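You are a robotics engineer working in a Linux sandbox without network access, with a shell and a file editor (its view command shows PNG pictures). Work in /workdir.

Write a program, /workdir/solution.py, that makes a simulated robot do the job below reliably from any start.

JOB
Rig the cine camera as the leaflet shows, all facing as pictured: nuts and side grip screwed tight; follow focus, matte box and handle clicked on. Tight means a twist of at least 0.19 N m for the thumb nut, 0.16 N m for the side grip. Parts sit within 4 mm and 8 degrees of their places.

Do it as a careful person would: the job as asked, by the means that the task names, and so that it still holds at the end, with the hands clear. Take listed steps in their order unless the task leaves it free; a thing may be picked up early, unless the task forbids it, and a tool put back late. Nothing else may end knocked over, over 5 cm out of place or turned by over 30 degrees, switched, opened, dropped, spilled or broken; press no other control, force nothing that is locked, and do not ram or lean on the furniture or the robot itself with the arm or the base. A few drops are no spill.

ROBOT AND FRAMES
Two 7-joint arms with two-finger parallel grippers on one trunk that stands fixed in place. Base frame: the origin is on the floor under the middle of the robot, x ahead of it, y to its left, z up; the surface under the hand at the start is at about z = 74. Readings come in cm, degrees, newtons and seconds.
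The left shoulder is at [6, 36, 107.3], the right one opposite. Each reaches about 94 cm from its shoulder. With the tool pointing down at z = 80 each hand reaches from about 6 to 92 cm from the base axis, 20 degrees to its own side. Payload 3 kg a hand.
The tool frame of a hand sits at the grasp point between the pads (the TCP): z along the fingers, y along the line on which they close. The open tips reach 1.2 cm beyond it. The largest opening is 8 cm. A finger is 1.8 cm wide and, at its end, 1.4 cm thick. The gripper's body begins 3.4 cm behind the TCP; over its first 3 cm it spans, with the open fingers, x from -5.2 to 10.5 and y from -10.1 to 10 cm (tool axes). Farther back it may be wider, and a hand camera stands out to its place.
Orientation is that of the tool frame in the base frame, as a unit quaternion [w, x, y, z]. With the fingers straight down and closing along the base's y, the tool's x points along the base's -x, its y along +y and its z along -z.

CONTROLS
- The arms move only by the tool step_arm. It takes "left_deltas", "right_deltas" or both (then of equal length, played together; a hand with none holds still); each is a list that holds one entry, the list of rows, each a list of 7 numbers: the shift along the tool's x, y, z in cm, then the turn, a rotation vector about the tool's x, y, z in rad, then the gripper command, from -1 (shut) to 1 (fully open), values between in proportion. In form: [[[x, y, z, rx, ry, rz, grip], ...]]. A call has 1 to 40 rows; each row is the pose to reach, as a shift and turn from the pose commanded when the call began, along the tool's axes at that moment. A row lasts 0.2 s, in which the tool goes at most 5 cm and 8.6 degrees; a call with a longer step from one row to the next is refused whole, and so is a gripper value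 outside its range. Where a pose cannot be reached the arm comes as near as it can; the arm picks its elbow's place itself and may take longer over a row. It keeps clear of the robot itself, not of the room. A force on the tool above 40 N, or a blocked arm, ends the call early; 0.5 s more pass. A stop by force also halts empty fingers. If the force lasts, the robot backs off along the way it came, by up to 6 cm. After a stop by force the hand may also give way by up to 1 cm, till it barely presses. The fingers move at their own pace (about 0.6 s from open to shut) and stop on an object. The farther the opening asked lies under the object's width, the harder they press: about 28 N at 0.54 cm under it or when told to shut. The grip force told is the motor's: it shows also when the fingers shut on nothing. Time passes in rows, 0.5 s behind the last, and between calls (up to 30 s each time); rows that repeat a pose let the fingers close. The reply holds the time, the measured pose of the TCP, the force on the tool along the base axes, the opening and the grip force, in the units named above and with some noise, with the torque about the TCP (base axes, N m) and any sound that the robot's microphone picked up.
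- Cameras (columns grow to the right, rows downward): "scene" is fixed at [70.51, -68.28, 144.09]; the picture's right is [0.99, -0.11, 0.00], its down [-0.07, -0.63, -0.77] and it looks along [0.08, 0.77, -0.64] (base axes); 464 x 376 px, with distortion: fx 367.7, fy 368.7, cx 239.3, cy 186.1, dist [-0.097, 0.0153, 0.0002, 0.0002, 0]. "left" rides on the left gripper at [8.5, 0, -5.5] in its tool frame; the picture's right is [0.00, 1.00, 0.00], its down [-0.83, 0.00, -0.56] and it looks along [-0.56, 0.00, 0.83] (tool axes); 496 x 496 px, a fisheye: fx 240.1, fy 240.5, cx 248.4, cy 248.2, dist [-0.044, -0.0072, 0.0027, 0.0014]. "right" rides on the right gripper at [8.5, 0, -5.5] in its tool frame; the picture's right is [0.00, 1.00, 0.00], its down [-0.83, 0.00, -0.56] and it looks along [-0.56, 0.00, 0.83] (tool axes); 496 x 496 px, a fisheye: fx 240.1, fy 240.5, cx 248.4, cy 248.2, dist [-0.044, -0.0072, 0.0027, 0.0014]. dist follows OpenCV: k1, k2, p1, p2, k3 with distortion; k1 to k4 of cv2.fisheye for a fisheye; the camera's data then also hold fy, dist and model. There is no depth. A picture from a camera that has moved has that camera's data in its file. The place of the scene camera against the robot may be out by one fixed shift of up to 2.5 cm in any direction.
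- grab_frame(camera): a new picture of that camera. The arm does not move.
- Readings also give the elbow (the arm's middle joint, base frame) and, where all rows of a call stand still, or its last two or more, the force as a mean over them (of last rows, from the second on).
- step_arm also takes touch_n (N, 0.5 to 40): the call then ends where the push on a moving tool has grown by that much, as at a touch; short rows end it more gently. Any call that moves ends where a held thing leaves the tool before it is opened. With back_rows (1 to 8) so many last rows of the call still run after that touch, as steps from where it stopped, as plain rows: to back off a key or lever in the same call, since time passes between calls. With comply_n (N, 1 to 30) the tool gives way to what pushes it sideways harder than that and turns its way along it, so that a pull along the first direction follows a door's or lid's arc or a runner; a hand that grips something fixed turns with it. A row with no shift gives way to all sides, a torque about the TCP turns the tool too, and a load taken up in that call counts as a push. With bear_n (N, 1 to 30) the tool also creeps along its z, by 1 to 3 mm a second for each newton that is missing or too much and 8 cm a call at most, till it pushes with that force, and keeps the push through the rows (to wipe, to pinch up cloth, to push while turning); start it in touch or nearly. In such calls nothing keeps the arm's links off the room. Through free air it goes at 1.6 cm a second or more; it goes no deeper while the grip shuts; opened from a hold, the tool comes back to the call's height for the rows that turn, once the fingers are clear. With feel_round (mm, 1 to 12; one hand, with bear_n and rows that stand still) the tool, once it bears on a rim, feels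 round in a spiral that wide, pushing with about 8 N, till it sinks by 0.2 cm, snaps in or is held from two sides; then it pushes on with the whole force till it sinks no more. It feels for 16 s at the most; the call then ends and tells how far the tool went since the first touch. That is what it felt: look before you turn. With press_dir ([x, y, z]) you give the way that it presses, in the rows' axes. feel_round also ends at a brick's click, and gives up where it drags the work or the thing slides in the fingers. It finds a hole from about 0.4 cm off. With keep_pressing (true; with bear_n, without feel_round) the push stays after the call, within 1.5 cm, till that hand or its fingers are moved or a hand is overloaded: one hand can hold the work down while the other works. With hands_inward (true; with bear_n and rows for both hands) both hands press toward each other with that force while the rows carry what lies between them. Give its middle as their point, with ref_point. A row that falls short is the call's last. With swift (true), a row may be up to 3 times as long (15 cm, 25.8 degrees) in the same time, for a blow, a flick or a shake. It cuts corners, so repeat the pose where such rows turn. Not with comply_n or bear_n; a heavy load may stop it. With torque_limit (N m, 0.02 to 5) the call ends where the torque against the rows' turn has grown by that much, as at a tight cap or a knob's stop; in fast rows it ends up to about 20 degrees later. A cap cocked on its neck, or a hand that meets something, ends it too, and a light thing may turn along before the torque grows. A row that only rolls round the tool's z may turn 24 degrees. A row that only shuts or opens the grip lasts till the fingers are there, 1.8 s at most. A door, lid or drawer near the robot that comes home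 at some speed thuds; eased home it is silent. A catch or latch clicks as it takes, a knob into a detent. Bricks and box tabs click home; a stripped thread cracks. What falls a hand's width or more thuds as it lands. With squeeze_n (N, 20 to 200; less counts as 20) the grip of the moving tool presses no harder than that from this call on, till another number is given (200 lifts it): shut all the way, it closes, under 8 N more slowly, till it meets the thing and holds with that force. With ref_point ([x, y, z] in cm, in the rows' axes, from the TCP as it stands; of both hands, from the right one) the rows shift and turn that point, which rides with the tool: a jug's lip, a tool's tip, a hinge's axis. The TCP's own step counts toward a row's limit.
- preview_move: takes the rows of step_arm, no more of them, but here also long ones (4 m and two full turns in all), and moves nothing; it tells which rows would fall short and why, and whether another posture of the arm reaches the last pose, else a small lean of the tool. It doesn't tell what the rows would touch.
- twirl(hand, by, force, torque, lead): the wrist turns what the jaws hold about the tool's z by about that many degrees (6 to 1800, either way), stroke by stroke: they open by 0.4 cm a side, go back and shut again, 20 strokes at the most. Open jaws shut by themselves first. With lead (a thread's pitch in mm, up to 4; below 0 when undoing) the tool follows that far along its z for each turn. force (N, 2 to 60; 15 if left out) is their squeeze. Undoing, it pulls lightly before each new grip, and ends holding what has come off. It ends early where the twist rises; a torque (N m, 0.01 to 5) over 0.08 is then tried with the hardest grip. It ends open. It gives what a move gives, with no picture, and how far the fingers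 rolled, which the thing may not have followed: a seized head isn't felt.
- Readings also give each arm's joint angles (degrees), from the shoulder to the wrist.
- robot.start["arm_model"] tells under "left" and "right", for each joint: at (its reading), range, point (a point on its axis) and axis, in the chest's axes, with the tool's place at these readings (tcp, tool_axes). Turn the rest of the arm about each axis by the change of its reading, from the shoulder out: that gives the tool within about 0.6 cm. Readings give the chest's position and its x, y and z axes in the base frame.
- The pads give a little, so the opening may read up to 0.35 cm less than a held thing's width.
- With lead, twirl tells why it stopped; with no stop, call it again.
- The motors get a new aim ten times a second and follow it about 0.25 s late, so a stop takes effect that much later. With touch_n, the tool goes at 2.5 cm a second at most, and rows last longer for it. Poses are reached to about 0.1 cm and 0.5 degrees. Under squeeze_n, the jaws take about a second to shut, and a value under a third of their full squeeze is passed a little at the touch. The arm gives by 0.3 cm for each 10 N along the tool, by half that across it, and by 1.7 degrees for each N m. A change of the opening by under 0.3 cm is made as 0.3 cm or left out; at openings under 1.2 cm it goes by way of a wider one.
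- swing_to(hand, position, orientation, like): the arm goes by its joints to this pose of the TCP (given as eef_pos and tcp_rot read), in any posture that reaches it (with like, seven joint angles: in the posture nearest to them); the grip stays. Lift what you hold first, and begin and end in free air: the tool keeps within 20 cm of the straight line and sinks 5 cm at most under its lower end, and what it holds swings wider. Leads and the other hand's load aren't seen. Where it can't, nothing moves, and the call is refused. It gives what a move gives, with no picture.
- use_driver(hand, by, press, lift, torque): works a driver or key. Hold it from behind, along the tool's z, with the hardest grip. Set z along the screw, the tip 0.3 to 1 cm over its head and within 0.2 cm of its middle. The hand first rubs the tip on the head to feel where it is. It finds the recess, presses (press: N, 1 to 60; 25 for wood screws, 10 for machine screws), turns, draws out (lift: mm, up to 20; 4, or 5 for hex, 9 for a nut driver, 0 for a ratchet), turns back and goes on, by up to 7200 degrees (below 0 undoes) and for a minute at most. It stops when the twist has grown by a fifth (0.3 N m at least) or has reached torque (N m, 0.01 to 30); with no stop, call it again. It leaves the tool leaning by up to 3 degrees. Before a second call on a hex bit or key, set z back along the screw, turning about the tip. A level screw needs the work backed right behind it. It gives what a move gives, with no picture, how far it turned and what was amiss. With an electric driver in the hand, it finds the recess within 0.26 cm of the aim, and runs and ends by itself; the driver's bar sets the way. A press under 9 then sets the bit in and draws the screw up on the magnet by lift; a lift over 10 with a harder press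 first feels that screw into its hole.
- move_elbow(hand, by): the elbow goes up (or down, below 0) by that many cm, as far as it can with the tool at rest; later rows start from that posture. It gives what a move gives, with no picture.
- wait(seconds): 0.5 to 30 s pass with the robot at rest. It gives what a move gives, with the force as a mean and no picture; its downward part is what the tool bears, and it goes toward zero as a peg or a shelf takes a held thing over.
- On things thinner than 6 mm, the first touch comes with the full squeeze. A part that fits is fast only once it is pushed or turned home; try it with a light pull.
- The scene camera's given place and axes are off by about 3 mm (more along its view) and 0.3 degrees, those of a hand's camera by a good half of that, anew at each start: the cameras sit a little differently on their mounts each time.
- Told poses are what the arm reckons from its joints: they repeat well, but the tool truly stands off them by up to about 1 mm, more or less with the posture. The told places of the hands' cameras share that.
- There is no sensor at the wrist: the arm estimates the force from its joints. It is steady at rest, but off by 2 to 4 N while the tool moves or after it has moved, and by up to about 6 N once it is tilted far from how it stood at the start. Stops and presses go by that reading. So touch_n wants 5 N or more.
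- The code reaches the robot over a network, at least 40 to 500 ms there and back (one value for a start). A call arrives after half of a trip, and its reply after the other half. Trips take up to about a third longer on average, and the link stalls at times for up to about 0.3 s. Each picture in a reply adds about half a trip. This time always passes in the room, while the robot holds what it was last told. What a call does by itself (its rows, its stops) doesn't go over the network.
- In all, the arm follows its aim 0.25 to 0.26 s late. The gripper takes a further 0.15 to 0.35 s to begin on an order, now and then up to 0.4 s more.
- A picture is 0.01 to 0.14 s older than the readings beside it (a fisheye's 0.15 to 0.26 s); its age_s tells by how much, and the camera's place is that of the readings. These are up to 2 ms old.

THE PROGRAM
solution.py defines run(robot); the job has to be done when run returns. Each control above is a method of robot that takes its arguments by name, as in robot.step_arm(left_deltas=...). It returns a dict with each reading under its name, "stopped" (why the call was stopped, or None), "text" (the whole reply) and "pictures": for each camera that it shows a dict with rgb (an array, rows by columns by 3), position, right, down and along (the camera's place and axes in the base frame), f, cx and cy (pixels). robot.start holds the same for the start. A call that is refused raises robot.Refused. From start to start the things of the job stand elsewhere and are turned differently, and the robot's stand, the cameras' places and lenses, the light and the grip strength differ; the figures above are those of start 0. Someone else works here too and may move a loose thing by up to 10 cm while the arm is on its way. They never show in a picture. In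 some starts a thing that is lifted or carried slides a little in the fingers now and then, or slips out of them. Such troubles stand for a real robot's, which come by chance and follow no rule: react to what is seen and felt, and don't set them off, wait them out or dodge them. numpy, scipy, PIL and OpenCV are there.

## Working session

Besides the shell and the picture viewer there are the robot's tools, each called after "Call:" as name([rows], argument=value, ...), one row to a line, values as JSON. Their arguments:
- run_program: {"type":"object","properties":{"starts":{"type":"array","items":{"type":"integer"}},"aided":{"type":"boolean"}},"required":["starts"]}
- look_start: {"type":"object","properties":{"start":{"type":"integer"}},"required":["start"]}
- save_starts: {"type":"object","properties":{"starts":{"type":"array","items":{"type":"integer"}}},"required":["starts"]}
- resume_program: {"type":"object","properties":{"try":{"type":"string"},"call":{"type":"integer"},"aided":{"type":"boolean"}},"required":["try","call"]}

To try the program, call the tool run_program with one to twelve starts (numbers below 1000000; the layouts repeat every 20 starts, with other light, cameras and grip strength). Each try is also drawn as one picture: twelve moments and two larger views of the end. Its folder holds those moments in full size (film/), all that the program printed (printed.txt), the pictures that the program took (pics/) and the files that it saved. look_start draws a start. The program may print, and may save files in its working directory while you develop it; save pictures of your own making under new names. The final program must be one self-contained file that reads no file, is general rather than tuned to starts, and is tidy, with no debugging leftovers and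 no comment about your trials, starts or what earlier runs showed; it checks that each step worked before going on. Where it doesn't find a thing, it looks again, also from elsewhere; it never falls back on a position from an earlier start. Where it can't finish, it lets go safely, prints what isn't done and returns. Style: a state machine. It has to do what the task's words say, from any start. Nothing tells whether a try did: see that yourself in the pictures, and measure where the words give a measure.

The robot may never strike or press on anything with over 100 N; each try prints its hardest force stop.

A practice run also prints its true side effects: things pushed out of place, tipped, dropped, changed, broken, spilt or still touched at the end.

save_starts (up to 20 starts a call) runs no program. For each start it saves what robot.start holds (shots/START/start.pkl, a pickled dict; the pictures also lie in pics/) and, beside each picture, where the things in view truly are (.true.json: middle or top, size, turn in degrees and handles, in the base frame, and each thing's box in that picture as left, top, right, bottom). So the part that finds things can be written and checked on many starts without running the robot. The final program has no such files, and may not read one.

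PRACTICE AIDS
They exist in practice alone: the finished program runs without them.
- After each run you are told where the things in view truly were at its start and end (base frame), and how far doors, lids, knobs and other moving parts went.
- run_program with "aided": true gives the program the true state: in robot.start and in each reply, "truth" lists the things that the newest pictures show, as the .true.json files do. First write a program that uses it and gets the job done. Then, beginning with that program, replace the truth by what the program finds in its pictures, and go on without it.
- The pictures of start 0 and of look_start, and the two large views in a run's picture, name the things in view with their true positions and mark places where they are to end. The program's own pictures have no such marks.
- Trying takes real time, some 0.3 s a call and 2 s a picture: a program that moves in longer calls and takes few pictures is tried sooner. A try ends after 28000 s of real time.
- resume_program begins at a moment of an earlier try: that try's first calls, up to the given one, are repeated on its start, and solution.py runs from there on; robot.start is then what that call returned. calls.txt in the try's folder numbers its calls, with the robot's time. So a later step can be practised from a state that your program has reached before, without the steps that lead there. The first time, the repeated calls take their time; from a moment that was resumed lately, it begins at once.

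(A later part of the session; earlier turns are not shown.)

```bash
cd /workdir; cat src/50_arm.py src/60_scene.py
```

```text
# ---------------------------------------------------------------- the arms

class Kinematics:
    """One arm's joints, from the model that the robot gives at the start."""

    def __init__(self, model, chest):
        self.zero = np.radians(model["at"])
        self.limits = np.radians(model["range"])
        self.points = np.array(model["point"], float) + chest
        self.axes = unit(model["axis"])
        self.tool = pose(np.array(model["tcp"]) + chest,
                         Rotation.from_matrix(np.array(model["tool_axes"], float).T).as_matrix())

    def forward(self, joints):
        """The tool's pose, and each joint's point and axis."""
        turns = Rotation.from_rotvec(self.axes * (joints - self.zero)[:, None]).as_matrix()
        rot, at, points, axes = np.eye(3), np.zeros(3), [], []
        for step, point, axis in zip(turns, self.points, self.axes):
            points.append(rot @ point + at)
            axes.append(rot @ axis)
            rot = rot @ step
            at = points[-1] - rot @ point
        return pose(at, rot) @ self.tool, np.array(points), np.array(axes)

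    def solve(self, target, joints, rounds=12):
        """Joint angles for the target by small steps from `joints`, with the elbow kept up, or None."""
        for round_ in range(rounds):
            tool, points, axes = self.forward(joints)
            error = twist_between(tool, target) * [1, 1, 1, 30, 30, 30]
            if np.abs(error).max() < 0.1:
                return joints
            jacobian = np.vstack([np.cross(axes, tool[:3, 3] - points).T, 30 * axes.T])
            ease = -0.5 * joints * [0, 0, 1, 0, 1, 0, 0] * (round_ < 2)
            step = ease + jacobian.T @ np.linalg.solve(jacobian @ jacobian.T + np.eye(6), error - jacobian @ ease)
            joints = joints + step * min(1, 0.4 / np.abs(step).max())
        return None

    def slack(self, joints):
        """Degrees left to the nearest joint limit; a stretched elbow counts as one."""
        room = np.minimum(joints - self.limits[:, 0], self.limits[:, 1] - joints)
        return min(np.degrees(room.min()), np.degrees(joints[3]) - 38)

    def follow(self, poses, joints, margin=7):
        """The joint angles along a path, or None where it can't be followed."""
        margin = min(margin, self.slack(joints) - 1)
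        track = []
        for target in poses:
            joints = self.solve(target, joints)
            if joints is None or self.slack(joints) < margin:
                return None
            track.append(joints)
        return track

    def spins(self, start, end, joints):
        """The joint angles in which the arm comes from start to end, turning either way round."""
        tracks = (self.follow(between(start, end, spin, 8, 25), joints) for spin in both_ways(spin_between(start, end)))
        return (track[-1] for track in tracks if track)


def between(start, end, spin=None, step=3.0, degrees=7.0, bow=0.0):
    """Evenly spaced poses up to `end`.  `spin` is the turn about the vertical, `bow` a swerve on the way."""
    spin = spin_between(start, end) if spin is None else spin
    rock = Rotation.from_matrix(turn("z", -spin) @ end[:3, :3] @ start[:3, :3].T).as_rotvec()
    way = end[:3, 3] - start[:3, 3]
    count = int(max(1, np.ceil((np.linalg.norm(way) + 4 * np.linalg.norm(bow)) / step),
                    np.ceil((abs(spin) + np.degrees(np.linalg.norm(rock))) / degrees)))
    return [pose(start[:3, 3] + share * way + 4 * share * (1 - share) * bow,
                 turn("z", share * spin) @ Rotation.from_rotvec(share * rock).as_matrix() @ start[:3, :3])
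            for share in np.arange(1, count + 1) / count]


def both_ways(spin):
    return spin, spin - np.copysign(360, spin)


def spin_between(start, end):
    _, _, z, w = Rotation.from_matrix(end[:3, :3] @ start[:3, :3].T).as_quat()
    return wrap(2 * np.degrees(np.arctan2(z, w)))


class Trouble(Exception):
    """A step didn't go as it should."""


class Lost(Trouble):
    """The rig isn't where it was last seen."""


class Link:
    """The robot, with its newest readings and the sounds that it has heard."""

    def __init__(self, robot):
        self.robot, self.reading, self.sounds = robot, robot.start, []

    def call(self, control, **arguments):
        try:
            reply = getattr(self.robot, control)(**arguments)
        except self.robot.Refused as refusal:
            raise Trouble(f"{control} was refused: {refusal}") from None
        if "left_eef_pos" in reply:
            self.reading = reply
        self.sounds += re.findall("snap|click|pop", " ".join(re.findall("heard: (.*)", reply["text"])))
        return reply

    def last_catch(self):
        """The last sound of a catch: a snap or click as it takes, a pop as it lets go."""
        return self.sounds[-1] if self.sounds else None


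class Hand:
    LENS = np.radians(34.2)
    MOUNT = pose((8.5, 0, -5.5), np.array([[0, -np.cos(LENS), -np.sin(LENS)], [1, 0, 0],
                                           [0, -np.sin(LENS), np.cos(LENS)]]))

    def __init__(self, link, side):
        self.link, self.side = link, side
        self.arm = Kinematics(link.reading["arm_model"][side], link.reading["chest position"])
        self.aim = self.tool
        self.asked = 8.0
        self.mount = self.MOUNT
        self.sign = 1 if side == "left" else -1
        self.shoulder = self.arm.points[0, :2]
        self.home = pose((46, 47 * self.sign, 106), DOWN)
        self.home_joints = next(self.arm.spins(self.tool, self.home, self.joints), self.joints)

    def read(self, name):
        return self.link.reading[f"{self.side}_{name}"]

    @property
    def tool(self):
        w, x, y, z = self.read("tcp_rot")
        return pose(self.read("eef_pos"), Rotation.from_quat([x, y, z, w]).as_matrix())

    @property
    def joints(self):
        return np.radians(self.read("joint angles"))

    @property
    def opening(self):
        return self.read("grip_width")

    @property
    def force(self):
        return np.array(self.read("wrist_force"))

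    @property
    def twist(self):
        return self.read("ft_torque")[2]

    def reaches(self, tool):
        """The joint angles at that pose, in a list that is empty where the arm can't get there from above."""
        off = backed(tool, STANDOFF)
        above = shifted(off, max(0, 98 - off[2, 3]) * UP)
        tracks = (self.arm.follow(between(above, off, 0, 8) + [tool], joints)
                  for joints in self.arm.spins(self.home, above, self.home_joints))
        return [track[-1] for track in itertools.islice(filter(None, tracks), 1)]

    def strain(self, tool):
        """A price for reaching far, for a cramped elbow, and for turning the wrist near its stops."""
        out = tool[:2, 3] - self.shoulder
        reach, elbow = np.linalg.norm(out), np.linalg.norm(backed(tool, 25)[:2, 3] - self.shoulder)
        wrist = wrap(heading(tool) + 180 - np.degrees(np.arctan2(out[1], out[0])) + 45 * self.sign)
        return 0.05 * reach + 0.4 * max(0, reach - 68) + 0.3 * max(0, 34 - elbow) + 0.04 * max(0, abs(wrist) - 100)

    def play(self, poses, **options):
        """Send the poses as rows, and keep track of the pose that the arm aims at."""
        for first in range(0, len(poses), 40):
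            chunk = poses[first:first + 40]
            steps = [inverse(self.aim) @ p for p in chunk]
            rows = [[*map(float, s[:3, 3]), *map(float, Rotation.from_matrix(s[:3, :3]).as_rotvec()),
                     self.asked / 4 - 1] for s in steps]
            reply = self.link.call("step_arm", **{f"{self.side}_deltas": [rows]}, **options)
            if "on the row's line" in reply["text"]:
                way = unit((chunk[-1] - self.aim)[:3, 3])
                row = min(chunk, key=lambda p: gap_between(p, self.tool)[0])
                self.aim = shifted(row, way * (way @ (self.tool - row)[:3, 3]))
            elif reply["stopped"] or "commanded pose" in reply["text"] or "bear_n" in options:
                self.aim = self.tool
            else:
                self.aim = chunk[-1]
            if reply["stopped"] or gap_between(self.tool, chunk[-1])[0] > 1.5:
                break
        return reply

    def trim(self):
        """At rest in free air: where the tool stands off its aim, reckon further moves from the tool."""
        distance, angle = gap_between(self.aim, self.tool)
        self.aim = pose((self.tool if distance > 0.12 else self.aim)[:3, 3], (self.tool if angle > 0.7 else self.aim)[:3, :3])

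    def glide(self, target, step=3.0, degrees=7.0, **options):
        return self.play(between(self.aim, target, None, step, degrees), **options)

    def settle(self, target, step=1.5):
        """Go to a pose nearby and come to rest there."""
        for _ in range(3):
            self.play(between(self.aim, target, None, step) + [target])
            if self.aim is target:
                break

    def roll(self, axis, angle, step, **options):
        """Roll about the z of the pose `axis`, to that many degrees from it."""
        now = heading(inverse(axis) @ self.aim)
        return self.play([axis @ pose(rot=turn("z", a)) for a in np.linspace(now, angle, int(abs(angle - now) / step) + 2)],
                         **options)

    def open_to(self, width, **options):
        self.asked = float(np.clip(width, 0, 8))
        return self.play([self.aim], **options)

    def look(self):
        return self.view(self.link.call("grab_frame", camera=self.side)["pictures"][self.side])

    def view(self, picture):
        view = View(picture)
        view.tool = pose(self.tool[:3, 3], view.place[:3, :3] @ self.MOUNT[:3, :3].T)
        view.place = view.tool @ self.mount
        view.hand, view.opening = self, self.opening
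        return view

    def calibrate(self, views):
        """Find how the camera truly sits on the hand, from the fingers' edges in its pictures."""
        own = [view for view in views if view.hand is self]
        jaws = Shape([solid.moved(pose((0, side * own[0].opening / 2, 0)))
                      for side in BOTH for solid in finger(side)[:3]], 0.1)
        seen = [view.moved(inverse(view.tool)) for view in own]
        for view in seen:
            view.bodies = []
        fit = Fit(jaws, np.eye(4), seen, np.array([0.2, 0.2, 0.2, 0.17, 0.17, 0.17]))
        if fit.score > LIKELY:
            self.mount = inverse(fit.place) @ self.mount
        for view in own:
            view.place = view.tool @ self.mount


# ---------------------------------------------------------------- the leaflet and the scene

class Part:
    """One thing of the job.

    `seat` is its place in the frame of its `host`.  `entry` is the height over the seat at which it
    first meets the host, and `bearing` the side of the rig from which the hand's camera should watch.
    A screwed part slides on down to `thread` over its seat, is turned home by `winding` degrees,
    and is tight at `torque`.
    """

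    def __init__(self, name, kind, host=None, seat=(0, 0, 0), entry=0.0, bearing=0, clicks=False, winding=0, torque=0.0):
        self.name, self.kind, self.host, self.seat = name, kind, host, pose(seat)
        self.entry, self.bearing, self.clicks, self.winding, self.torque = entry, bearing, clicks, winding, torque
        self.thread = 0.6 if winding else 0.0
        self.leeway = 1 if winding else 47 if kind.fold == 2 else 17
        self.place = self.last = None
        self.fastened = self.mounted = False
        self.wound, self.setbacks, self.doubted = 0, 0, []

    @property
    def body(self):
        return self.kind.shape, self.place

    @property
    def centre(self):
        return apply(self.place, self.kind.shape.centre)

    def lose(self):
        """Forget the part's place, so that it is searched for anew."""
        self.last, self.place = self.centre, None

    def doubt(self):
        """Lose the part, and think less of finding it at the same place again."""
        self.lose()
        self.doubted = self.doubted[-2:] + [self.last]

    def credit(self, fit):
        """A fit's merit, weighed with how likely the part is to lie so."""
        centre = apply(fit.place, self.kind.shape.centre)
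        suspect = any(np.linalg.norm(centre - spot) < 2 for spot in self.doubted)
        far = self.last is not None and np.linalg.norm((centre - self.last)[:2]) > 25
        return fit.merit * (1.15 if tilt(fit.place) < 25 else 1) * (0.6 if suspect else 1) * (0.75 if far else 1)

    def seats(self):
        return [self.host.place @ self.seat @ twin for twin in self.kind.twins()]

    def seat_near(self, place):
        return min(self.seats(), key=lambda seat: gap_between(seat, place)[1])

    def sits(self, place):
        """Whether the part is at its seat when it is at that place."""
        seat, top = self.seat_near(place), self.kind.pinches[0].centre
        angle = gap_between(seat, place)[1] if self.kind.fold else tilt(inverse(seat) @ place)
        return np.linalg.norm(apply(seat, top) - apply(place, top)) < 0.35 and angle < 5


def leaflet():
    """The base, then the parts in the order of the leaflet's steps."""
    base = Part("rod base", BASE)
    matte = Part("matte box", MATTE, base, (-10.65, 0, 1.95), 1.4, 180, clicks=True)
    plate = Part("top plate", PLATE, base, (2.73, 0, 11.17), 1.9, -90)
    handle = Part("top handle", HANDLE, plate, (2.1, 0, 0.77), 0.95, 0, clicks=True)
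    return [base,
            Part("follow focus", FOCUS, base, (-4.73, 0, 1.98), 1.4, 90, clicks=True),
            Part("side grip", GRIP, base, (10.96, -7.5, 0.98), 1.22, -90, winding=1440, torque=0.16),
            *(Part("cage post", POST, base, (4.83, side * 4.2, 3.97), 9.1, side * 90) for side in BOTH),
            Part("cine camera", CAMERA, base, (2.43, 0, 3.97), 0.55, 180),
            matte,
            Part("teal filter", TEAL_FILTER, matte, (1.78, 0, 2.63), 7.97, 180),
            Part("orange filter", ORANGE_FILTER, matte, (-0.01, 0, 2.63), 7.97, 180),
            plate,
            *(Part("thumb nut", NUT, base, (4.83, side * 4.2, 11.94), 1.1, side * 90, winding=2190, torque=0.19)
              for side in BOTH),
            Part("microphone", MIC, plate, (-2.2, 4.0, 0.77), 0.95, 0),
            Part("battery", BATTERY, base, (10.62, 0, 3.97), 1.4, -90),
            handle,
            Part("field monitor", MONITOR, handle, (0, 0, 4.98), 0.95, -90)]


class Hold:
    """A part in a hand: `place` is its pose in the tool frame, `width` the opening on it."""

    def __init__(self, hand, part):
        self.hand, self.part, self.width, self.tries = hand, part, hand.opening, 0
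        self.place = inverse(hand.tool) @ part.place

    def firm(self):
        return abs(self.hand.opening - self.width) < 0.6 and "left the tool" not in self.hand.link.reading["text"]

    def tool_for(self, place):
        return place @ inverse(self.place)

    def where(self):
        return self.hand.tool @ self.place


class Scene:
    """What is known of the table, and the looks that keep it up to date."""

    def __init__(self, link):
        self.hands = [Hand(link, side) for side in ("left", "right")]
        self.parts = leaflet()
        self.base = self.parts[0]
        self.ground = self.hold = None

    def other(self, hand):
        return self.hands[hand is self.hands[0]]

    def rig(self):
        return [self.base] + [part for part in self.parts[1:] if part.mounted]

    def bodies(self, *skipped):
        """The things whose places are known, without the one that is held."""
        return [part.body for part in self.parts
                if part.place is not None and part not in skipped and not (self.hold and self.hold.part is part)]

    def load(self, hand, tool):
        return [(self.hold.part.kind.shape, tool @ self.hold.place)] if self.hold and self.hold.hand is hand else []

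    def look(self, hand):
        view = hand.look()
        view.hands = [body for each in self.hands for body in gripper(each.tool, each.opening)]
        view.bodies = view.hands + [body for each in self.hands for body in self.load(each, each.tool)]
        view.balance(self.bodies(), self.ground)
        return view

    def fit(self, part, guess, views, spread):
        others = self.bodies(part)
        return Fit(part.kind.shape, guess, views, np.array(spread), others).judge(views, others)

    def put(self, part, place):
        """Note where a part is; the base takes the mounted parts along."""
        if part is self.base:
            for other in self.rig()[1:]:
                other.place = place @ inverse(part.place) @ other.place
        part.place = place

    def refit_rig(self, views, spread):
        """Fit the base with all that is on it; returns whether it is there."""
        rig, back = self.rig(), inverse(self.base.place)
        shape = Shape([solid.moved(back @ part.place) for part in rig for solid in part.kind.shape.solids])
        level = pose((*self.base.place[:2, 3], TABLE), turn("z", heading(self.base.place)))
        others = self.bodies(*rig)
        fit = Fit(shape, level, views, np.array([spread, spread, 0.08, 0.15, 0.15, 4 * spread]), others)
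        if fit.judge(views, others).merit > FAINT:
            self.put(self.base, fit.place)
        return fit.merit > FAINT

    def refit_loose(self, part, views, need=LIKELY):
        """Fit a loose part near its known place; returns whether it is there."""
        if part is self.base:
            return self.refit_rig(views, 0.5)
        place = part.place
        standing = tilt(place) < 0.01 and place[2, 3] < TABLE + 0.75
        if standing:
            place = pose((*place[:2, 3], self.ground.level(place[:3, 3])), place[:3, :3])
        rock = 0.5 if standing else 3
        fit = self.fit(part, place, views, (0.4, 0.4, 0.12 if standing else 0.2, rock, rock, 3))
        if fit.merit > need:
            part.place = part.kind.tidied(fit.place)
        return fit.merit > need

    def refit_held(self, views):
        """Fit the held part in the tool frame: as it was gripped, unless it has plainly slid."""
        hold, seen = self.hold, []
        for view in views:
            view = copy.copy(view)
            view.bodies = view.hands + self.bodies()
            seen.append(view.moved(inverse(view.tool)))
        pivot = inverse(hold.place)[:3, 3]
        shape = hold.part.kind.shape.about(pivot)
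        stayed, slid = (Fit(shape, pose(rot=hold.place[:3, :3]), seen, np.array(spread))
                        for spread in ((0.05, 0.08, 0.04, 0.5, 3, 1.2), (0.4, 0.1, 0.4, 1.5, 7, 2)))
        fit = slid if slid.score > 1.2 * stayed.score + 0.02 else stayed
        if fit.score > FAINT:
            hold.place = fit.place @ pose(-pivot)

    def at_seat(self, part, views):
        """The fit of a part that should be at its seat."""
        return self.fit(part, part.seats()[0], views, (0.15, 0.15, 0.15, 1.5, 1.5, 1.5))

    def take_stock(self, views):
        """Bring all places up to date from views of the whole table."""
        if self.ground is None:
            rough = Ground(views, [])
            for view in views:
                view.balance([], rough)
        ground = self.ground or Ground(views, [])
        if self.base.place is not None and not self.refit_rig(views, 0.5) and not self.find_rig(views):
            raise Lost("the rod base isn't to be seen")
        loose = [part for part in self.parts if not part.mounted and not (self.hold and self.hold.part is part)]
        for part in loose:
            if part.place is not None and part is not self.base:
                near = nearest_views(views, part.centre)
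                if not near or not self.refit_loose(part, near, CLEAR):
                    part.lose()
        missing = sorted((part for part in loose if part.place is None), key=lambda part: SEARCH_ORDER.index(part.kind))
        search = missing and Search(views, ground, self.bodies())
        for need in (CLEAR, LIKELY):
            for part in missing:
                fit = part.place is None and self.seek(part, search)
                if fit and fit.merit > need:
                    part.place = part.kind.tidied(fit.place)
        if self.ground is None or not self.base.mounted:
            self.ground = Ground(views, self.bodies())

    def candidates(self, part, search):
        """Lists of fits for a part, from its likelier ways to lie to the less likely ones."""
        kind, others = part.kind, self.bodies(part)
        if part.last is not None and part.host.mounted:
            yield [self.at_seat(part, search.views)]
        yield search.fits(kind, [shifted(kind.rests[0], lift * UP) for lift in {0, kind.perch}], others)
        yield search.fits(kind, kind.rests[1:], others)
        if part.last is not None:
            yield Rummage(search.views, self.ground, others, part.last).fits(kind, kind.tumbles(), others)

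    def seek(self, part, search):
        """The most credible fit of a part, or None."""
        fits = []
        for more in self.candidates(part, search):
            fits += more
            if max(map(part.credit, fits), default=0) > SURE:
                break
        return max(fits, key=part.credit, default=None)

    def find_rig(self, views):
        rig, back = self.rig(), inverse(self.base.place)
        kind = Kind([solid.moved(back @ part.place) for part in rig for solid in part.kind.shape.solids], [])
        fits = Search(views, self.ground, []).fits(kind, kind.rests[:1], self.bodies(*rig))
        fit = max(fits, key=lambda fit: fit.merit, default=None)
        if fit and fit.merit > FAINT:
            self.put(self.base, kind.tidied(fit.place))
            return self.refit_rig(views, 0.3)
        return False

    def check_rig(self, views):
        """Take a part off the list of mounted ones where it is plainly somewhere else."""
        for part in self.rig()[1:]:
            near = nearest_views(views, part.centre)
            fit = near and self.at_seat(part, near)
            if fit and (fit.merit < FAINT or not part.sits(fit.place)):
                part.last = part.centre
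                fit = self.seek(part, Search(views, self.ground, self.bodies(part)))
                if part.credit(fit) > SURE and not part.sits(fit.place):
                    part.place, part.mounted = part.kind.tidied(fit.place), False


SEARCH_ORDER = [BASE, ORANGE_FILTER, TEAL_FILTER, BATTERY, CAMERA, POST, GRIP, HANDLE, MATTE, FOCUS, NUT, PLATE, MIC,
                MONITOR]
```

```bash
cd /workdir; cat src/70_plan.py
```

```text
# ---------------------------------------------------------------- planning

STANDOFF = 7.0


class Move:
    """A hand takes a part with its tool at `grip` in the part's frame, and brings it to `goal`."""

    def __init__(self, hand, pinch, grip, goal, mounts):
        self.hand, self.pinch, self.grip, self.goal, self.mounts = hand, pinch, grip, goal, mounts
        self.opening = self.parting = self.path = None


class Planner:
    """Chooses hands, grips, places and routes that keep clear of everything known."""

    def __init__(self, scene):
        self.scene = scene
        self.random = np.random.default_rng(0)
        self.ignored = []

    def grips(self, kind, place, floor=None):
        """The grips open to a part at that place, drawn back as far as the floor asks."""
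        floor = self.scene.ground.level(place[:3, 3]) if floor is None else floor
        for number, (pinch, grip) in enumerate(kind.grips):
            tool = place @ grip
            if lean(tool) < 62 and abs(tool[2, 1]) < 0.38:
                short = floor + 0.15 - lowest(gripper(tool, pinch.openings[-1]))
                if short < 0.9 * -tool[2, 2]:
                    yield number, pinch, backed(grip, max(0, short / -tool[2, 2]))

    def opening(self, hand, part, place, pinch, grip, margin):
        """The widest opening at which the hand gets to the grip and away again, or None."""
        scene = self.scene
        others = scene.bodies(part, *self.ignored) + scene.ground.rims + gripper(scene.other(hand).home, 8)
        for opening in pinch.openings:
            bodies = [body for by in (0, 2, 4.5, STANDOFF) for body in gripper(backed(place @ grip, by), opening)]
            if clearance(bodies, others, margin) >= margin and scene.ground.headroom(bodies) > 0 \
                    and clearance(bodies, [(part.kind.shape, place)], 0.03) >= 0.03:
                return opening
        return None

    def can_take(self, part, place, move):
        move.opening = self.opening(move.hand, part, place, move.pinch, move.grip, 0.2)
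        return move.opening and move.hand.reaches(place @ move.grip)

    def can_leave(self, part, move):
        move.parting = self.opening(move.hand, part, move.goal, move.pinch, move.grip, 0.04)
        return move.parting and move.hand.reaches(move.goal @ move.grip)

    def effort(self, part, hand, *tools):
        """A price for holding the hand at these poses; after setbacks chance has a say in it."""
        return sum(0.002 * lean(tool) ** 2 + 0.03 * lean(tool) + hand.strain(tool) for tool in tools) + self.random.uniform(0, 3 * part.setbacks)

    def mounting(self, part, place):
        """A move that takes the part from that place straight to its seat, or None."""
        options = []
        for (_, pinch, grip), hand in itertools.product(self.grips(part.kind, place), self.scene.hands):
            if pinch.mounts and lean(grip) <= part.leeway and hand.strain(place @ grip) < 20 \
                    and self.opening(hand, part, place, pinch, grip, 0.2):
                for seat in part.seats():
                    watch = abs(wrap(heading(inverse(self.scene.base.place) @ seat @ grip) - part.bearing))
                    cost = self.effort(part, hand, place @ grip, seat @ grip) + 0.2 * lean(grip) + 0.04 * watch \
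                        + pinch.price + abs(spin_between(place, seat)) * (0.1 if part.kind.fold else 0.01)
                    options.append((cost, Move(hand, pinch, grip, seat, True)))
        options.sort(key=lambda option: option[0])
        return next((move for _, move in options[:60] if self.can_take(part, place, move) and self.can_leave(part, move)), None)

    def hops(self, part):
        """For each rest how many more regrasps it takes to mount the part, and the grips it allows."""
        kind = part.kind
        allowed = [{number: grip for number, _, grip in self.grips(kind, rest, 0)} for rest in kind.rests]
        hops = {rest: 0 for rest, grips in enumerate(allowed) if kind.stands(rest)
                and any(kind.grips[n][0].mounts and lean(grips[n]) <= part.leeway for n in grips)}
        for count in (1, 2):
            hops = {rest: count for rest, grips in enumerate(allowed)
                    if kind.stands(rest) and any(grips.keys() & allowed[done] for done in hops)} | hops
        return hops, allowed

    def spots(self, part, hand):
        """Free places on the table, the handiest first."""
        ground = self.scene.ground
        free = distance_transform_edt(~ground.grid.footprint(self.scene.bodies(part)))[::5, ::5] * ground.grid.size
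        cells, room = ground.grid.cells[::5, ::5], ground.room[::5, ::5]
        cost = 0.5 * np.maximum(np.abs(np.linalg.norm(cells - hand.shoulder, axis=-1) - 56) - 8, 0) - np.minimum(free, 12) \
            - np.minimum(room, 7) + 0.15 * np.linalg.norm(cells - part.place[:2, 3], axis=-1)
        fit = (room > 3) & (free > 5)
        return cells[fit][np.argsort(cost[fit])[:8]]

    def parking(self, part):
        """A move that sets the part down where it can be taken better, or None."""
        kind = part.kind
        hops, allowed = self.hops(part)
        options = []
        for number, pinch, grip in self.grips(kind, part.place):
            for rest, hand in itertools.product(hops, self.scene.hands):
                if number in allowed[rest]:
                    drawn = max(grip, allowed[rest][number], key=lambda g: np.linalg.norm(g[:3, 3] - pinch.centre))
                    cost = 20 * hops[rest] + self.effort(part, hand, part.place @ drawn) \
                        + 0.002 * lean(kind.rests[rest] @ drawn) ** 2 + 3 * np.linalg.norm(drawn[:3, 3] - pinch.centre)
                    options.append((cost, Move(hand, pinch, drawn, None, False), rest))
        options.sort(key=lambda option: option[0])
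        takes = ((move, rest) for _, move, rest in options if self.can_take(part, part.place, move))
        return next((move for move, rest in itertools.islice(takes, 4) for goal in self.placings(part, move, rest)
                     if hops[rest] or self.mounting(part, goal)), None)

    def placings(self, part, move, rest):
        """Lead the move to one free spot of the table after another, and yield each such goal."""
        kind, move.mounts = part.kind, False
        for spot in self.spots(part, move.hand):
            goals = [pose((*spot, TABLE), turn("z", yaw)) @ kind.rests[rest] for yaw in range(0, 360, 30)]
            for move.goal in sorted(goals, key=lambda goal: abs(spin_between(part.place @ move.grip, goal @ move.grip))):
                if self.scene.ground.margin(apply(move.goal, kind.shape.corners)) > 0.5 and self.can_leave(part, move):
                    yield move.goal

    def clearing(self, part):
        """A loose neighbour that is in the way of taking the part, and a move that sets it aside."""
        loose = [other for other in self.scene.parts if not other.mounted and other is not part and other.place is not None]
        for other in sorted(loose, key=lambda other: clearance([other.body], [part.body], 12))[:4]:
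            self.ignored = [other]
            helps = self.mounting(part, part.place) or self.parking(part)
            self.ignored = []
            move = helps and self.parking(other)
            if move:
                return other, move
        return part, None

    def route(self, hand, end):
        """Poses from the hand's aim up and across over everything, and poses from there down to `end`; or None."""
        scene, start = self.scene, hand.aim
        others = scene.bodies() + gripper(scene.other(hand).tool, 8)
        step = 3.0 if scene.load(hand, start) else 4.5

        def movers(tool):
            return gripper(tool, hand.opening) + scene.load(hand, tool)

        def clear(tool, floor):
            bodies = movers(tool)
            return lowest(bodies) > floor and clearance(bodies, others, 1.5) >= 1.5 \
                and (scene.ground is None or scene.ground.headroom(bodies) > 1.5)

        outward = np.r_[unit((start + end)[:2, 3] / 2 - hand.shoulder), 0]
        for bow, spin in itertools.product((0, 10, -10), both_ways(spin_between(start, end))):
            far = np.linalg.norm((end - start)[:2, 3]) > 4 or abs(spin) > 25 or bow
            misses = 0
            for height in np.arange(min(start[2, 3], end[2, 3]), 120, 2.0):
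                first, last = (shifted(tool, max(0, height - tool[2, 3]) * UP) for tool in (start, end))
                across = between(first, last, spin, step, 8, bow * outward)
                if misses < 4 and all(clear(tool, TABLE + (11.5 if far else 1.5)) for tool in [first, last] + across):
                    legs = between(start, first, 0, step) + [first] + across + [last], between(last, end, 0, 0.5) + [end]
                    if hand.arm.follow(legs[0] + legs[1][::-8][::-1], hand.joints, 6):
                        return legs
                    misses += 1
        return None

    def stroke(self, hand, part, tool, opening):
        """The widest free roll round a screw: the hand's pose in the middle of it, and half its angle."""
        others, room = self.scene.bodies(part), []
        for way in BOTH:
            angle, joints = 0, hand.joints
            while angle < 200:
                rolled = tool @ pose(rot=turn("z", way * (angle + 5)))
                track = hand.arm.follow([rolled], joints, 15)
                if not track or clearance(gripper(rolled, opening), others, 0.25) < 0.25:
                    break
                angle, joints = angle + 5, track[0]
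            room.append(angle)
        half = min(100, sum(room) / 2)
        return tool @ pose(rot=turn("z", np.clip(0, half - room[0], room[1] - half))), half

    # The base is first brought to where both hands can work on it.

    def base_room(self):
        """A map of the distance to the loose parts and the leaflet, and points that cover the base."""
        scene, grid = self.scene, self.scene.ground.grid
        taken = grid.footprint(scene.bodies(*scene.rig())) | (scene.ground.tall > 0) | ~scene.ground.top
        wire = BASE.shape.wire
        return distance_transform_edt(~taken) * grid.size, wire[np.unique(np.round(wire[:, :2] / 1.5), axis=0, return_index=True)[1]]

    def base_price(self, cells, yaw, room, cover):
        """How ill the base would stand at these places: out of reach, cramped or on a tray."""
        ground, spin = self.scene.ground, turn("z", yaw)[:2, :2].T
        sole = np.array([(x, y) for x in np.linspace(-10.5, 13.4, 13) for y in (-5, 5)] + [(9.4, -9.1), (12.5, -9.1)])
        margin = ground.margin(cells[:, None] + sole @ spin)
        gap = room[ground.grid.index(cells[:, None] + cover[:, :2] @ spin)].min(-1)
        reach = np.max([np.linalg.norm(cells + at @ spin - hand.shoulder, axis=-1)
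                        for hand in self.scene.hands for at in np.array([(-8, 0), (11, 0)])], 0)
        return 0.5 * np.maximum(reach - 72, 0) + 0.1 * np.maximum(54 - cells[:, 0], 0) + 0.05 * abs(wrap(yaw + 90)) + 2 * np.maximum(2.5 - margin, 0) \
            + np.maximum(4 - gap, 0) + 30 * (margin < 0.6) + 30 * (gap < 1.2)

    def base_goal(self):
        """The best place for the base, or None where it stands well enough."""
        grid, place = self.scene.ground.grid, self.scene.base.place
        room, cover = self.base_room()
        cells = grid.cells[(np.abs(grid.cells - (62, 0)) < (20, 22)).all(-1)]
        prices = {yaw: self.base_price(cells, yaw, room, cover) for yaw in range(-180, 180, 10)}
        yaw = min(prices, key=lambda yaw: prices[yaw].min())
        if self.base_price(place[None, :2, 3], heading(place), room, cover)[0] < prices[yaw].min() + 2:
            return None
        return pose((*cells[prices[yaw].argmin()], TABLE), turn("z", yaw))

    def base_paths(self, goal):
        """Ways for the base to its goal, turning either way, the roomier one first."""
        grid, place = self.scene.ground.grid, self.scene.base.place
        room, cover = self.base_room()
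        short = wrap(heading(goal) - heading(place))
        found = []
        for spin in both_ways(short)[:1 + (abs(short) > 100)]:
            ends = np.array([(*place[:2, 3], 0), (*goal[:2, 3], spin)])
            tries = []
            for _ in range(400):
                shares = np.sort(self.random.uniform(-0.4, 1.4, (2, 2)).clip(0, 1), axis=0)[:, [0, 0, 1]]
                middle = ends[0] + shares * (ends[1] - ends[0]) + self.random.normal(size=(2, 3)) * (3, 2, 0)
                corners = np.vstack([ends[0], middle, ends[1]])
                track = np.vstack([np.linspace(a, b, int(np.linalg.norm((b - a) / (1.5, 1.5, 6))) + 2)[1:]
                                   for a, b in zip(corners, corners[1:])])
                spun = np.exp(1j * np.radians(track[:, 2:] + heading(place))) * (cover[:, 0] + 1j * cover[:, 1])
                gaps = room[grid.index(track[:, None, :2] + np.stack([spun.real, spun.imag], -1))].min(-1)
                tries.append((np.sum(1 + 60 * np.exp(-1.2 * gaps) + 300 * (gaps < 0.6)) + 2 * (track[:, 0] - ends[:, 0].max()).clip(0).sum(), track))
            found.append(min(tries, key=lambda pair: pair[0]))
        return [[pose((x, y, TABLE), turn("z", heading(place) + spin)) for x, y, spin in track]
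                for _, track in sorted(found, key=lambda pair: pair[0])]

    def base_move(self, goal):
        """A move that carries the base to its goal or, out of reach for that, drags it nearer."""
        base = self.scene.base
        nearer = shifted(base.place, 10 * unit(goal[:3, 3] - base.place[:3, 3]))
        ways = [(True, path) for path in self.base_paths(goal)] + [(False, between(base.place, nearer, 0, 1.0))]
        for lifts, path in ways:
            options = [(self.effort(base, hand, base.place @ grip, path[-1] @ grip) + 0.5 * lean(grip), hand, pinch, grip)
                       for _, pinch, grip in self.grips(BASE, base.place, TABLE + (3.9 if lifts else 1.0))
                       for hand in self.scene.hands if pinch.inside == lifts and lean(grip) < (20 if lifts else 35)]
            for _, hand, pinch, grip in sorted(options, key=lambda option: option[0]):
                move = Move(hand, pinch, grip, path[-1], False)
                move.path, others = path, self.scene.bodies(*self.scene.rig())
                if self.can_take(base, base.place, move) and self.can_leave(base, move) \
                        and hand.arm.follow([place @ grip for place in path], hand.reaches(base.place @ grip)[0]) \
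                        and all(clearance(gripper(place @ grip, 5), others, 0.5) >= 0.5 for place in path):
                    return move
        return None
```

```bash
cd /workdir; cat src/80_job.py; cat dev/dbg.py
```

```text
# ---------------------------------------------------------------- the state machine

STATIONS = [[((50, 38), 0), ((68, 38), 0), ((68, 12), 0), ((50, 12), 0)],
            [((44, 54), 0), ((62, 52), 40), ((58, 28), -60), ((72, 24), 0), ((62, 2), 0), ((44, 4), -30)]]


class Job:
    """Each state is a method that does its step, checks it and returns the next state."""

    def __init__(self, robot):
        self.link = Link(robot)
        self.scene = Scene(self.link)
        self.planner = Planner(self.scene)
        self.part, self.move = self.scene.base, None
        self.misses, self.lost = 0, False

    def run(self):
        state = self.survey
        while state:
            try:
                state = state()
            except Trouble as trouble:
                print(f"{self.part.name}: {trouble}")
                self.part.setbacks += 1
                self.lost = isinstance(trouble, Lost)
                state = self.recover if self.part.setbacks <= 8 else None
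        self.finish()

    # Motions and checks that several states share.

    def go(self, hand, poses, **options):
        """Play the poses; a stop, a shortfall or a lost load is trouble."""
        reply = hand.play(poses, **options)
        self.check_hold()
        if reply["stopped"] or gap_between(hand.tool, poses[-1])[0] > 1.0:
            raise Trouble(f"the {hand.side} hand was held up: {reply['stopped'] or 'it fell short'}")

    def travel(self, hand, end):
        """Send the other hand home, and bring this one over everything to `end`."""
        other = self.scene.other(hand)
        if gap_between(other.tool, other.home)[0] > 3 and end is not hand.home:
            self.travel(other, other.home)
        legs = self.planner.route(hand, end)
        if not legs and gap_between(hand.tool, hand.home)[0] > 3 and end is not hand.home:
            self.travel(hand, hand.home)
            legs = self.planner.route(hand, end)
        if not legs:
            raise Trouble(f"the {hand.side} hand finds no way")
        across, down = legs
        if len(down) > 3:
            self.go(hand, across)
            self.go(hand, down, touch_n=12)
        else:
            self.go(hand, across + down)
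        hand.trim()

    def look_from(self, hand, tool):
        """A view from that pose, or from as much higher as the rig asks."""
        scene = self.scene
        hanging = lowest(gripper(tool, 8) + scene.load(hand, tool))
        top = max((apply(place, shape.corners)[:, 2].max() for shape, place in scene.bodies()), default=0)
        self.travel(hand, shifted(tool, max(0, top + 3 - hanging) * UP))
        return scene.look(hand)

    def look_round(self, spot):
        """Views of one spot from several sides."""
        hand = self.scene.hands[int(spot[1] < 0)]
        tools = [pose((*spot[:2], 99), turn("z", hand.sign * yaw) @ DOWN) @ pose((4, 0, 0)) for yaw in (70, -50, -150)]
        return [self.look_from(hand, tool) for tool in tools if hand.reaches(backed(tool, -STANDOFF))]

    def check_hold(self):
        hold = self.scene.hold
        if hold and not hold.firm():
            self.scene.hold = None
            if hold.part is not self.scene.base:
                hold.part.place = hold.where()
                hold.part.lose()
            raise Trouble("it slipped out of the fingers")

    def open_hand(self, opening):
        hold = self.scene.hold
        self.scene.put(hold.part, hold.where())
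        self.scene.hold = None
        hold.hand.open_to(opening)

    def close_hand(self):
        pinch, hand = self.move.pinch, self.move.hand
        opening = hand.asked
        hand.open_to(8 if pinch.inside else 0)
        if abs(hand.opening - pinch.width) > 0.5:
            hand.open_to(opening)
            raise Trouble("the fingers didn't close on it")

    def draw_back(self, hand):
        near, far = backed(hand.aim, 1.5), backed(hand.aim, STANDOFF)
        self.go(hand, between(hand.aim, near, 0, 0.75) + between(near, far, 0, 2) + [far])

    def let_go(self, opening):
        self.open_hand(opening)
        self.draw_back(self.move.hand)

    def lower(self):
        """Put what is held straight down on whatever is under it."""
        if self.scene.hold:
            hand = self.scene.hold.hand
            drop = lowest(self.scene.load(hand, hand.tool) + gripper(hand.tool, hand.opening)) - TABLE + 1
            hand.play(between(hand.aim, shifted(hand.aim, -drop * UP), 0, 0.25),
                      touch_n=22 if self.part is self.scene.base else 7)
            self.let_go(self.move.parting)

    def divert(self):
        """Make a free spot of the table the held part's goal."""
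        move, kind = copy.copy(self.move), self.part.kind
        rest = np.argmax([place[2, :3] @ self.scene.hold.where()[2, :3] for place in kind.rests])
        if next(self.planner.placings(self.part, move, rest), None) is not None:
            self.move = move

    def seated(self):
        """Whether the held part is down on its seat, or on the start of its thread."""
        part = self.part
        x, y, z = (inverse(self.move.goal) @ self.scene.hold.where())[:3, 3]
        return np.hypot(x, y) < 0.7 and z < part.thread + min(0.5, 0.55 * (part.entry - part.thread))

    def over_goal(self, height):
        return self.scene.hold.tool_for(self.move.goal @ pose((0, 0, height)))

    # The states.

    def survey(self):
        """Look over the whole table, from other stations after a miss, and find all things."""
        scene, part, views = self.scene, self.part, []
        for hand in scene.hands:
            for (x, y), yaw in STATIONS[self.misses % len(STATIONS)]:
                views.append(self.look_from(hand, pose((x, hand.sign * y, 103), turn("z", hand.sign * yaw) @ DOWN)))
        if part.place is None and part.last is not None:
            views += self.look_round(part.last)
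        if scene.ground is None:
            for hand in scene.hands:
                hand.calibrate(views)
        self.misses += 1
        scene.take_stock(views)
        if part.place is None:
            raise Trouble("it isn't to be seen")
        self.misses -= 1
        if scene.hold:
            return self.bring
        scene.check_rig(views)
        return None if all(part.mounted for part in scene.parts) else self.choose

    def choose(self):
        """Go on with the leaflet's next part; after the last one, look the rig over."""
        part = self.part = next((part for part in self.scene.parts if not part.mounted), self.part)
        if part.mounted or part.place is None:
            return self.survey
        if part.fastened and part.sits(part.place):
            part.place, part.mounted = part.seat_near(part.place), True
            return self.choose
        return self.plan

    def plan(self):
        part, planner = self.part, self.planner
        if part is self.scene.base:
            goal = planner.base_goal() if part.setbacks < 5 else None
            self.move = None if goal is None else planner.base_move(goal)
            if self.move is None:
                part.mounted = True
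                return self.choose
        else:
            self.move = planner.mounting(part, part.place) or planner.parking(part)
            if self.move is None:
                self.part, self.move = planner.clearing(part)
            if self.move is None:
                part.doubt()
                raise Trouble("no hand can take it as it lies")
        return self.approach

    def approach(self):
        """Stand the open hand off the part and make sure of the part's place."""
        part, move, hand = self.part, self.move, self.move.hand
        planned = part.place
        hand.open_to(move.opening)
        self.travel(hand, backed(planned @ move.grip, STANDOFF))
        if not self.scene.refit_loose(part, [self.scene.look(hand)]):
            if part is not self.scene.base:
                part.doubt()
            raise Trouble("it is no longer where it was seen")
        part.place = min((part.place @ twin for twin in part.kind.twins()),
                         key=lambda place: gap_between(place, planned)[1])
        distance, angle = gap_between(planned, part.place)
        return self.plan if distance > 1.2 or angle > 20 else self.grasp

    def grasp(self):
        part, move, hand = self.part, self.move, self.move.hand
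        tool = part.place @ move.grip
        self.go(hand, between(hand.aim, backed(tool, STANDOFF - 1)))
        near = backed(tool, 1)
        hand.play(between(hand.aim, near, 0, 0.5) + between(near, tool, 0, 0.25) + [tool], touch_n=7)
        if gap_between(hand.tool, tool)[0] > 0.4:
            raise Trouble("the fingers met something on the way to it")
        self.close_hand()
        self.scene.hold = Hold(hand, part)
        if move.path:
            return self.shift_base
        if move.mounts and (part.clicks or part.winding) and self.seated():
            return self.fasten
        part.fastened, part.wound = False, 0
        self.go(hand, between(hand.aim, shifted(hand.aim, 2.4 * UP), 0, 0.5), touch_n=20)
        return self.bring

    def shift_base(self):
        """Carry the base just over the trays' rims, or drag it, and see where it has come to stand."""
        move, hand, hold = self.move, self.move.hand, self.scene.hold
        lift = 2.3 * UP * move.pinch.inside
        self.go(hand, between(hand.aim, shifted(hand.aim, lift), 0, 0.4)
                + [shifted(hold.tool_for(place), lift) for place in move.path])
        self.go(hand, between(hand.aim, hold.tool_for(move.goal), 0, 0.4) + [hold.tool_for(move.goal)])
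        self.let_go(move.parting)
        if not self.scene.refit_rig([self.scene.look(hand)], 0.8):
            raise Trouble("it isn't where it was set down")
        return self.choose

    def bring(self):
        return self.align if self.move.mounts else self.set_down

    def set_down(self):
        """Put the part on a free spot of the table, to take it anew."""
        scene, move, hand = self.scene, self.move, self.move.hand
        self.travel(hand, shifted(scene.hold.tool_for(move.goal), 5 * UP))
        scene.refit_held([scene.look(hand)])
        tool = scene.hold.tool_for(move.goal)
        self.go(hand, between(hand.aim, shifted(tool, 1.5 * UP), None, 1.0))
        hand.play(between(hand.aim, shifted(tool, -0.6 * UP), 0, 0.15), touch_n=6)
        self.check_hold()
        self.let_go(move.parting)
        self.part.place = self.part.kind.tidied(self.part.place)
        if not scene.refit_loose(self.part, [scene.look(hand)]):
            raise Trouble("it didn't stay where it was set down")
        return self.choose

    def align(self):
        """Hover over the seat and look, till the part hangs right above it."""
        scene, part, move, hand = self.scene, self.part, self.move, self.move.hand
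        views = []
        for attempt in range(5):
            move.goal = part.seat_near(move.goal)
            hover = self.over_goal(part.entry + (0.6 if attempt else 3.5))
            if attempt:
                self.go(hand, between(hand.aim, hover, None, 0.5) + [hover], touch_n=8)
                hand.trim()
            else:
                self.travel(hand, hover)
            views = views[-1:] + [scene.look(hand)]
            if not scene.refit_rig(views, 0.15 if attempt else 0.4):
                raise Lost("the rig is no longer where it was seen")
            if part.host is not scene.base:
                fit = scene.fit(part.host, part.host.place, views, (0.08, 0.08, 0.05, 0.4, 0.4, 0.8))
                part.host.place = fit.place if fit.merit > FAINT else part.host.place
            scene.refit_held(views)
            move.goal = part.seat_near(move.goal)
            distance, angle = gap_between(hand.tool, self.over_goal(part.entry + 0.6))
            if attempt and distance < 0.4 and angle < 2.5:
                return self.insert
        raise Trouble("it doesn't come to hang over its seat")

    def insert(self):
        """Lower the part onto its seat; where it lands on a rim, feel for the way in."""
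        part, hand = self.part, self.move.hand
        self.link.sounds.clear()
        hand.settle(self.over_goal(part.entry + 0.35))
        heights = part.entry - 0.3, min(part.entry - 0.3, part.thread + 0.5), part.thread - 0.45
        marks = [hand.aim] + [self.over_goal(height) for height in heights]
        hand.play([tool for a, b, step in zip(marks, marks[1:], (0.15, 0.5, 0.15)) for tool in between(a, b, 0, step)],
                  touch_n=7)
        self.check_hold()
        if not self.seated():
            down = -hand.aim[:3, :3].T @ self.move.goal[:3, 2]
            hand.play([hand.aim] * 2, feel_round=4, bear_n=12, press_dir=down.tolist())
            self.check_hold()
        if not self.seated():
            raise Trouble("it doesn't go onto its seat")
        return self.fasten

    def fasten(self):
        """Screw or click the part on; a catch under it that has sprung open is pushed home too."""
        if self.part.winding:
            return self.screw
        return self.click if self.part.clicks or self.link.last_catch() == "pop" else self.release

    def click(self):
        """Push the part home till its catch is heard, or holds against a light pull."""
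        hand = self.move.hand
        rest = hand.tool
        for depth in (1.15, 1.6):
            if self.link.last_catch() in (None, "pop"):
                hand.play(between(hand.aim, shifted(rest, -depth * UP), 0, 0.15), touch_n=30)
                hand.play(between(hand.aim, shifted(rest, -0.1 * UP), 0, 0.5))
                self.check_hold()
        if self.part.clicks and self.link.last_catch() in (None, "pop"):
            rest = hand.tool
            if not hand.play(between(hand.aim, shifted(rest, 0.8 * UP), 0, 0.1), touch_n=9)["stopped"]:
                raise Trouble("it didn't click")
            hand.settle(rest)
        return self.release

    def screw(self):
        """Turn the part down its thread stroke by stroke, then on in short strokes till two find it tight."""
        part, move, hand = self.part, self.move, self.move.hand
        wide = move.pinch.width + 0.9
        self.open_hand(wide)
        tool = pose(apply(move.goal, move.pinch.centre) - 0.15 * UP, turn("z", heading(hand.tool) + 180) @ DOWN)
        axis, half = self.planner.stroke(hand, part, tool, wide)
        tight = 0
        while tight < 2:
            if part.wound > part.winding + 540:
                part.wound = part.winding
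                raise Trouble("it doesn't come tight")
            sweep = np.clip(part.winding - part.wound, 30, 2 * half)
            hand.roll(axis, -half, 22)
            self.close_hand()
            if part.wound >= part.winding:
                tight += bool(hand.roll(axis, 15 - half, 3, torque_limit=part.torque + 0.04)["stopped"])
            hand.roll(backed(axis, -part.thread * sweep / part.winding), sweep - half, 16 if sweep > 30 else 5)
            hand.open_to(wide)
            part.wound += sweep
        return self.release

    def release(self):
        """Let go, and see that the part sits at its seat."""
        scene, part, hand = self.scene, self.part, self.move.hand
        if scene.hold:
            self.open_hand(self.move.parting)
        part.place, part.fastened = self.move.goal, True
        self.draw_back(hand)
        fit = scene.at_seat(part, [scene.look(hand)])
        if fit.merit < FAINT or not part.sits(fit.place):
            part.lose()
            raise Trouble("it isn't seen at its seat")
        part.mounted = True
        return self.choose

    def recover(self):
        """After trouble: get the hand clear, then try again with what it holds, or see anew where everything is."""
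        scene, part, hold = self.scene, self.part, self.scene.hold
        hand = self.move.hand if self.move else None
        if hold and part is scene.base:
            self.lower()
        elif hold:
            if hand.play(between(hand.aim, shifted(hand.aim, 2.5 * UP), 0, 0.25), touch_n=12)["stopped"]:
                self.check_hold()
                self.lower()
        elif hand and hand.aim[2, 3] < 100 and hand.arm.follow([backed(hand.aim, 4)], hand.joints):
            hand.play(between(hand.aim, backed(hand.aim, 4), 0, 0.8))
        if self.lost or not scene.hold:
            return self.survey
        hold.tries += 1
        if hold.tries > 2 and part.kind.upright:
            self.divert()
        return self.bring

    def finish(self):
        """Put down what is held, take both hands clear and tell what is left to do."""
        steps = [self.divert, self.set_down] if self.scene.hold and self.part is not self.scene.base else []
        steps += [self.lower] + [lambda hand=hand: self.travel(hand, hand.home) for hand in self.scene.hands]
        for step in steps:
            try:
                step()
            except Trouble as trouble:
                print(trouble)
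        left = [part.name for part in self.scene.parts[1:] if not part.mounted]
        print("Not done: " + ", ".join(left) if left else "The camera is rigged.")


def run(robot):
    Job(robot).run()


# ---- development wrapper
import pickle, time, traceback
DBG = dict(views=[], truth=[], t0=time.process_time())
_log = open('log.txt', 'w')
_print = print
def print(*a):
    _print(*a, file=_log, flush=True)
    if not str(a[0]).startswith(' ') and not re.match('[A-Z_]{4,}[: ]', str(a[0])) or str(a[0]).startswith('SETB'): _print(*a)
def _now(job): return job.link.reading['t']
_call = Link.call
def call(self, control, **a):
    r = _call(self, control, **a); DBG['n'] = DBG.get('n', 0) + 1
    for t in r.get('truth') or []:
        DBG['truth'] = [u for u in DBG['truth'] if not (u['name'] == t['name'] and (t['name'] not in ('thumb nut', 'cage post') or u.get('_n') != DBG['n'])) ] + [dict(t, _n=DBG['n'])]
    if control != 'grab_frame':
        h = a.get('hand') or ('left' if 'left_deltas' in a else 'right')
        rows = a.get(h + '_deltas', [[]])[0]; o = {k: (np.round(v, 2).tolist() if k == 'press_dir' else v) for k, v in a.items() if 'deltas' not in k}
        extra = ' | '.join(l for l in r['text'].split('\n') if l and not re.match(r'(t|left_[\w ]+|right_[\w ]+|chest \w+):|\w+ joints allow', l))
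        print('   #%d t%.0f %s n%d %s -> %s w%.2f F%s %s' % (DBG['n'], r['t'], h[0], len(rows), o or '', np.round(r[h + '_eef_pos'], 2).tolist(), r[h + '_grip_width'], np.round(r[h + '_wrist_force']).astype(int).tolist(), 'Tz%.2f yaw%.0f ' % (r[h + '_ft_torque'][2], heading(pose(rot=Rotation.from_quat(np.roll(r[h + '_tcp_rot'], -1)).as_matrix()))) + extra[:400]))
    return r
Link.call = call
def _err(part, place):
    if place is None or not DBG['truth']: return ''
    key = TRUE_NAMES[{'teal filter': 'teal filter frame', 'orange filter': 'orange filter frame', 'battery': 'brick battery', 'microphone': 'camera microphone'}.get(part.name, part.name)]
    c = apply(place, TRUE_CENTRE[key]); best = None
    for t in DBG['truth']:
        if TRUE_NAMES.get(t['name']) == key and t['_n'] >= DBG['n'] - 1:
            d = c - t['centre']
            if best is None or np.linalg.norm(d) < np.linalg.norm(best[0]): best = d, t
    if best is None: return ''
    return 'ERR %s yaw %.1f tilt %.1f/%.1f' % (np.round(best[0], 2).tolist(), wrap(heading(place) - best[1]['yaw']) if part.kind.fold == 1 else 0, tilt(place), best[1]['tilt'])
_init = Fit.__init__
def init(self, *a):
    _init(self, *a); DBG.setdefault('fits', []).append(self); DBG['fits'] = DBG['fits'][-4:]
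Fit.__init__ = init
_look = Scene.look
def look(self, hand):
    v = _look(self, hand); k = len(DBG['views']); DBG['views'].append(k)
    pickle.dump(dict(rgb=v.rgb.astype(np.uint8), place=v.place, tool=v.tool, focal=v.focal, middle=v.middle, dist=v.dist, white=v.white, hands=[(h.tool, h.opening) for h in self.hands], side=hand.side,
                     parts=[p.place for p in self.parts], mounted=[p.mounted for p in self.parts], hold=self.hold and (self.parts.index(self.hold.part), self.hold.place, self.hold.hand.side),
                     truth=[t for t in DBG['truth'] if t['_n'] == DBG['n']]), open('view%03d.pkl' % k, 'wb'))
    print('   #%d view %d %s' % (DBG['n'], k, hand.side)); return v
Scene.look = look
def _wrap(name, what):
    f = getattr(Scene, name)
    def g(self, *a):
        DBG['fits'] = []; part, before = what(self, a); r = f(self, *a)
        after = r.place if name == 'fit' else self.hold.where() if name == 'refit_held' else part.place
        if not DBG.get('quiet'):
            tw = twist_between(before, after)
            print('     %s %s %s moved %s %s %s' % (name, part.name, ' '.join('%.2f' % f.score + ('*%.2f' % f.agreement if hasattr(f, 'agreement') else '') for f in DBG['fits']), np.round(tw[:3], 2).tolist(), np.round(np.degrees(tw[3:]), 1).tolist(), _err(part, after)))
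        return r
    setattr(Scene, name, g)
_wrap('refit_rig', lambda s, a: (s.base, s.base.place)); _wrap('fit', lambda s, a: (a[0], a[1])); _wrap('refit_held', lambda s, a: (s.hold.part, s.hold.where()))
_stock = Scene.take_stock
def stock(self, views):
    DBG['quiet'] = True
    try: _stock(self, views)
    finally: DBG['quiet'] = False
    print('     stock', ', '.join('%s %s' % (p.name, None if p.place is None else '%s/%.0f/%.0f' % (np.round(p.place[:3, 3], 1).tolist(), heading(p.place), tilt(p.place))) for p in self.parts if not p.mounted))
Scene.take_stock = stock
def _state(name):
    f = getattr(Job, name)
    def g(self):
        if name not in ('choose', 'bring', 'plan'): print('%s: %s t%.0f cpu%.0f' % (name.upper(), self.part.name, _now(self), time.process_time() - DBG['t0']))
        if name == 'choose' and 'STOP' in globals() and STOP(self): return None
        r = f(self); m = self.move
        if name == 'plan' and m:
            p = self.part; print('PLAN %s %s p%d %s lean %.0f/%.0f op %.1f/%.1f goal %s %.0f' % (p.name, m.hand.side, p.kind.pinches.index(m.pinch), 'mount' if m.mounts else 'MOVE', lean(p.place @ m.grip), lean(m.goal @ m.grip), m.opening, m.parting, np.round(m.goal[:3, 3], 1), heading(m.goal)))
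        if name in ('insert', 'click', 'screw') and self.scene.hold: print('     height %.2f' % (inverse(self.move.goal) @ self.scene.hold.where())[2, 3])
        return r
    setattr(Job, name, g)
for _n in [n for n, f in vars(Job).items() if callable(f) and f.__code__.co_argcount == 1 and n not in ('run', 'check_hold', 'seated', 'close_hand', 'fasten')]: _state(_n)
def run(robot):
    job = Job(robot)
    try: job.run()
    except Exception: print(traceback.format_exc())
    print('SETBACKS', {p.name: p.setbacks for p in job.scene.parts if p.setbacks}, 't %.0f cpu %.0f views %d' % (_now(job), time.process_time() - DBG['t0'], len(DBG['views'])))
```

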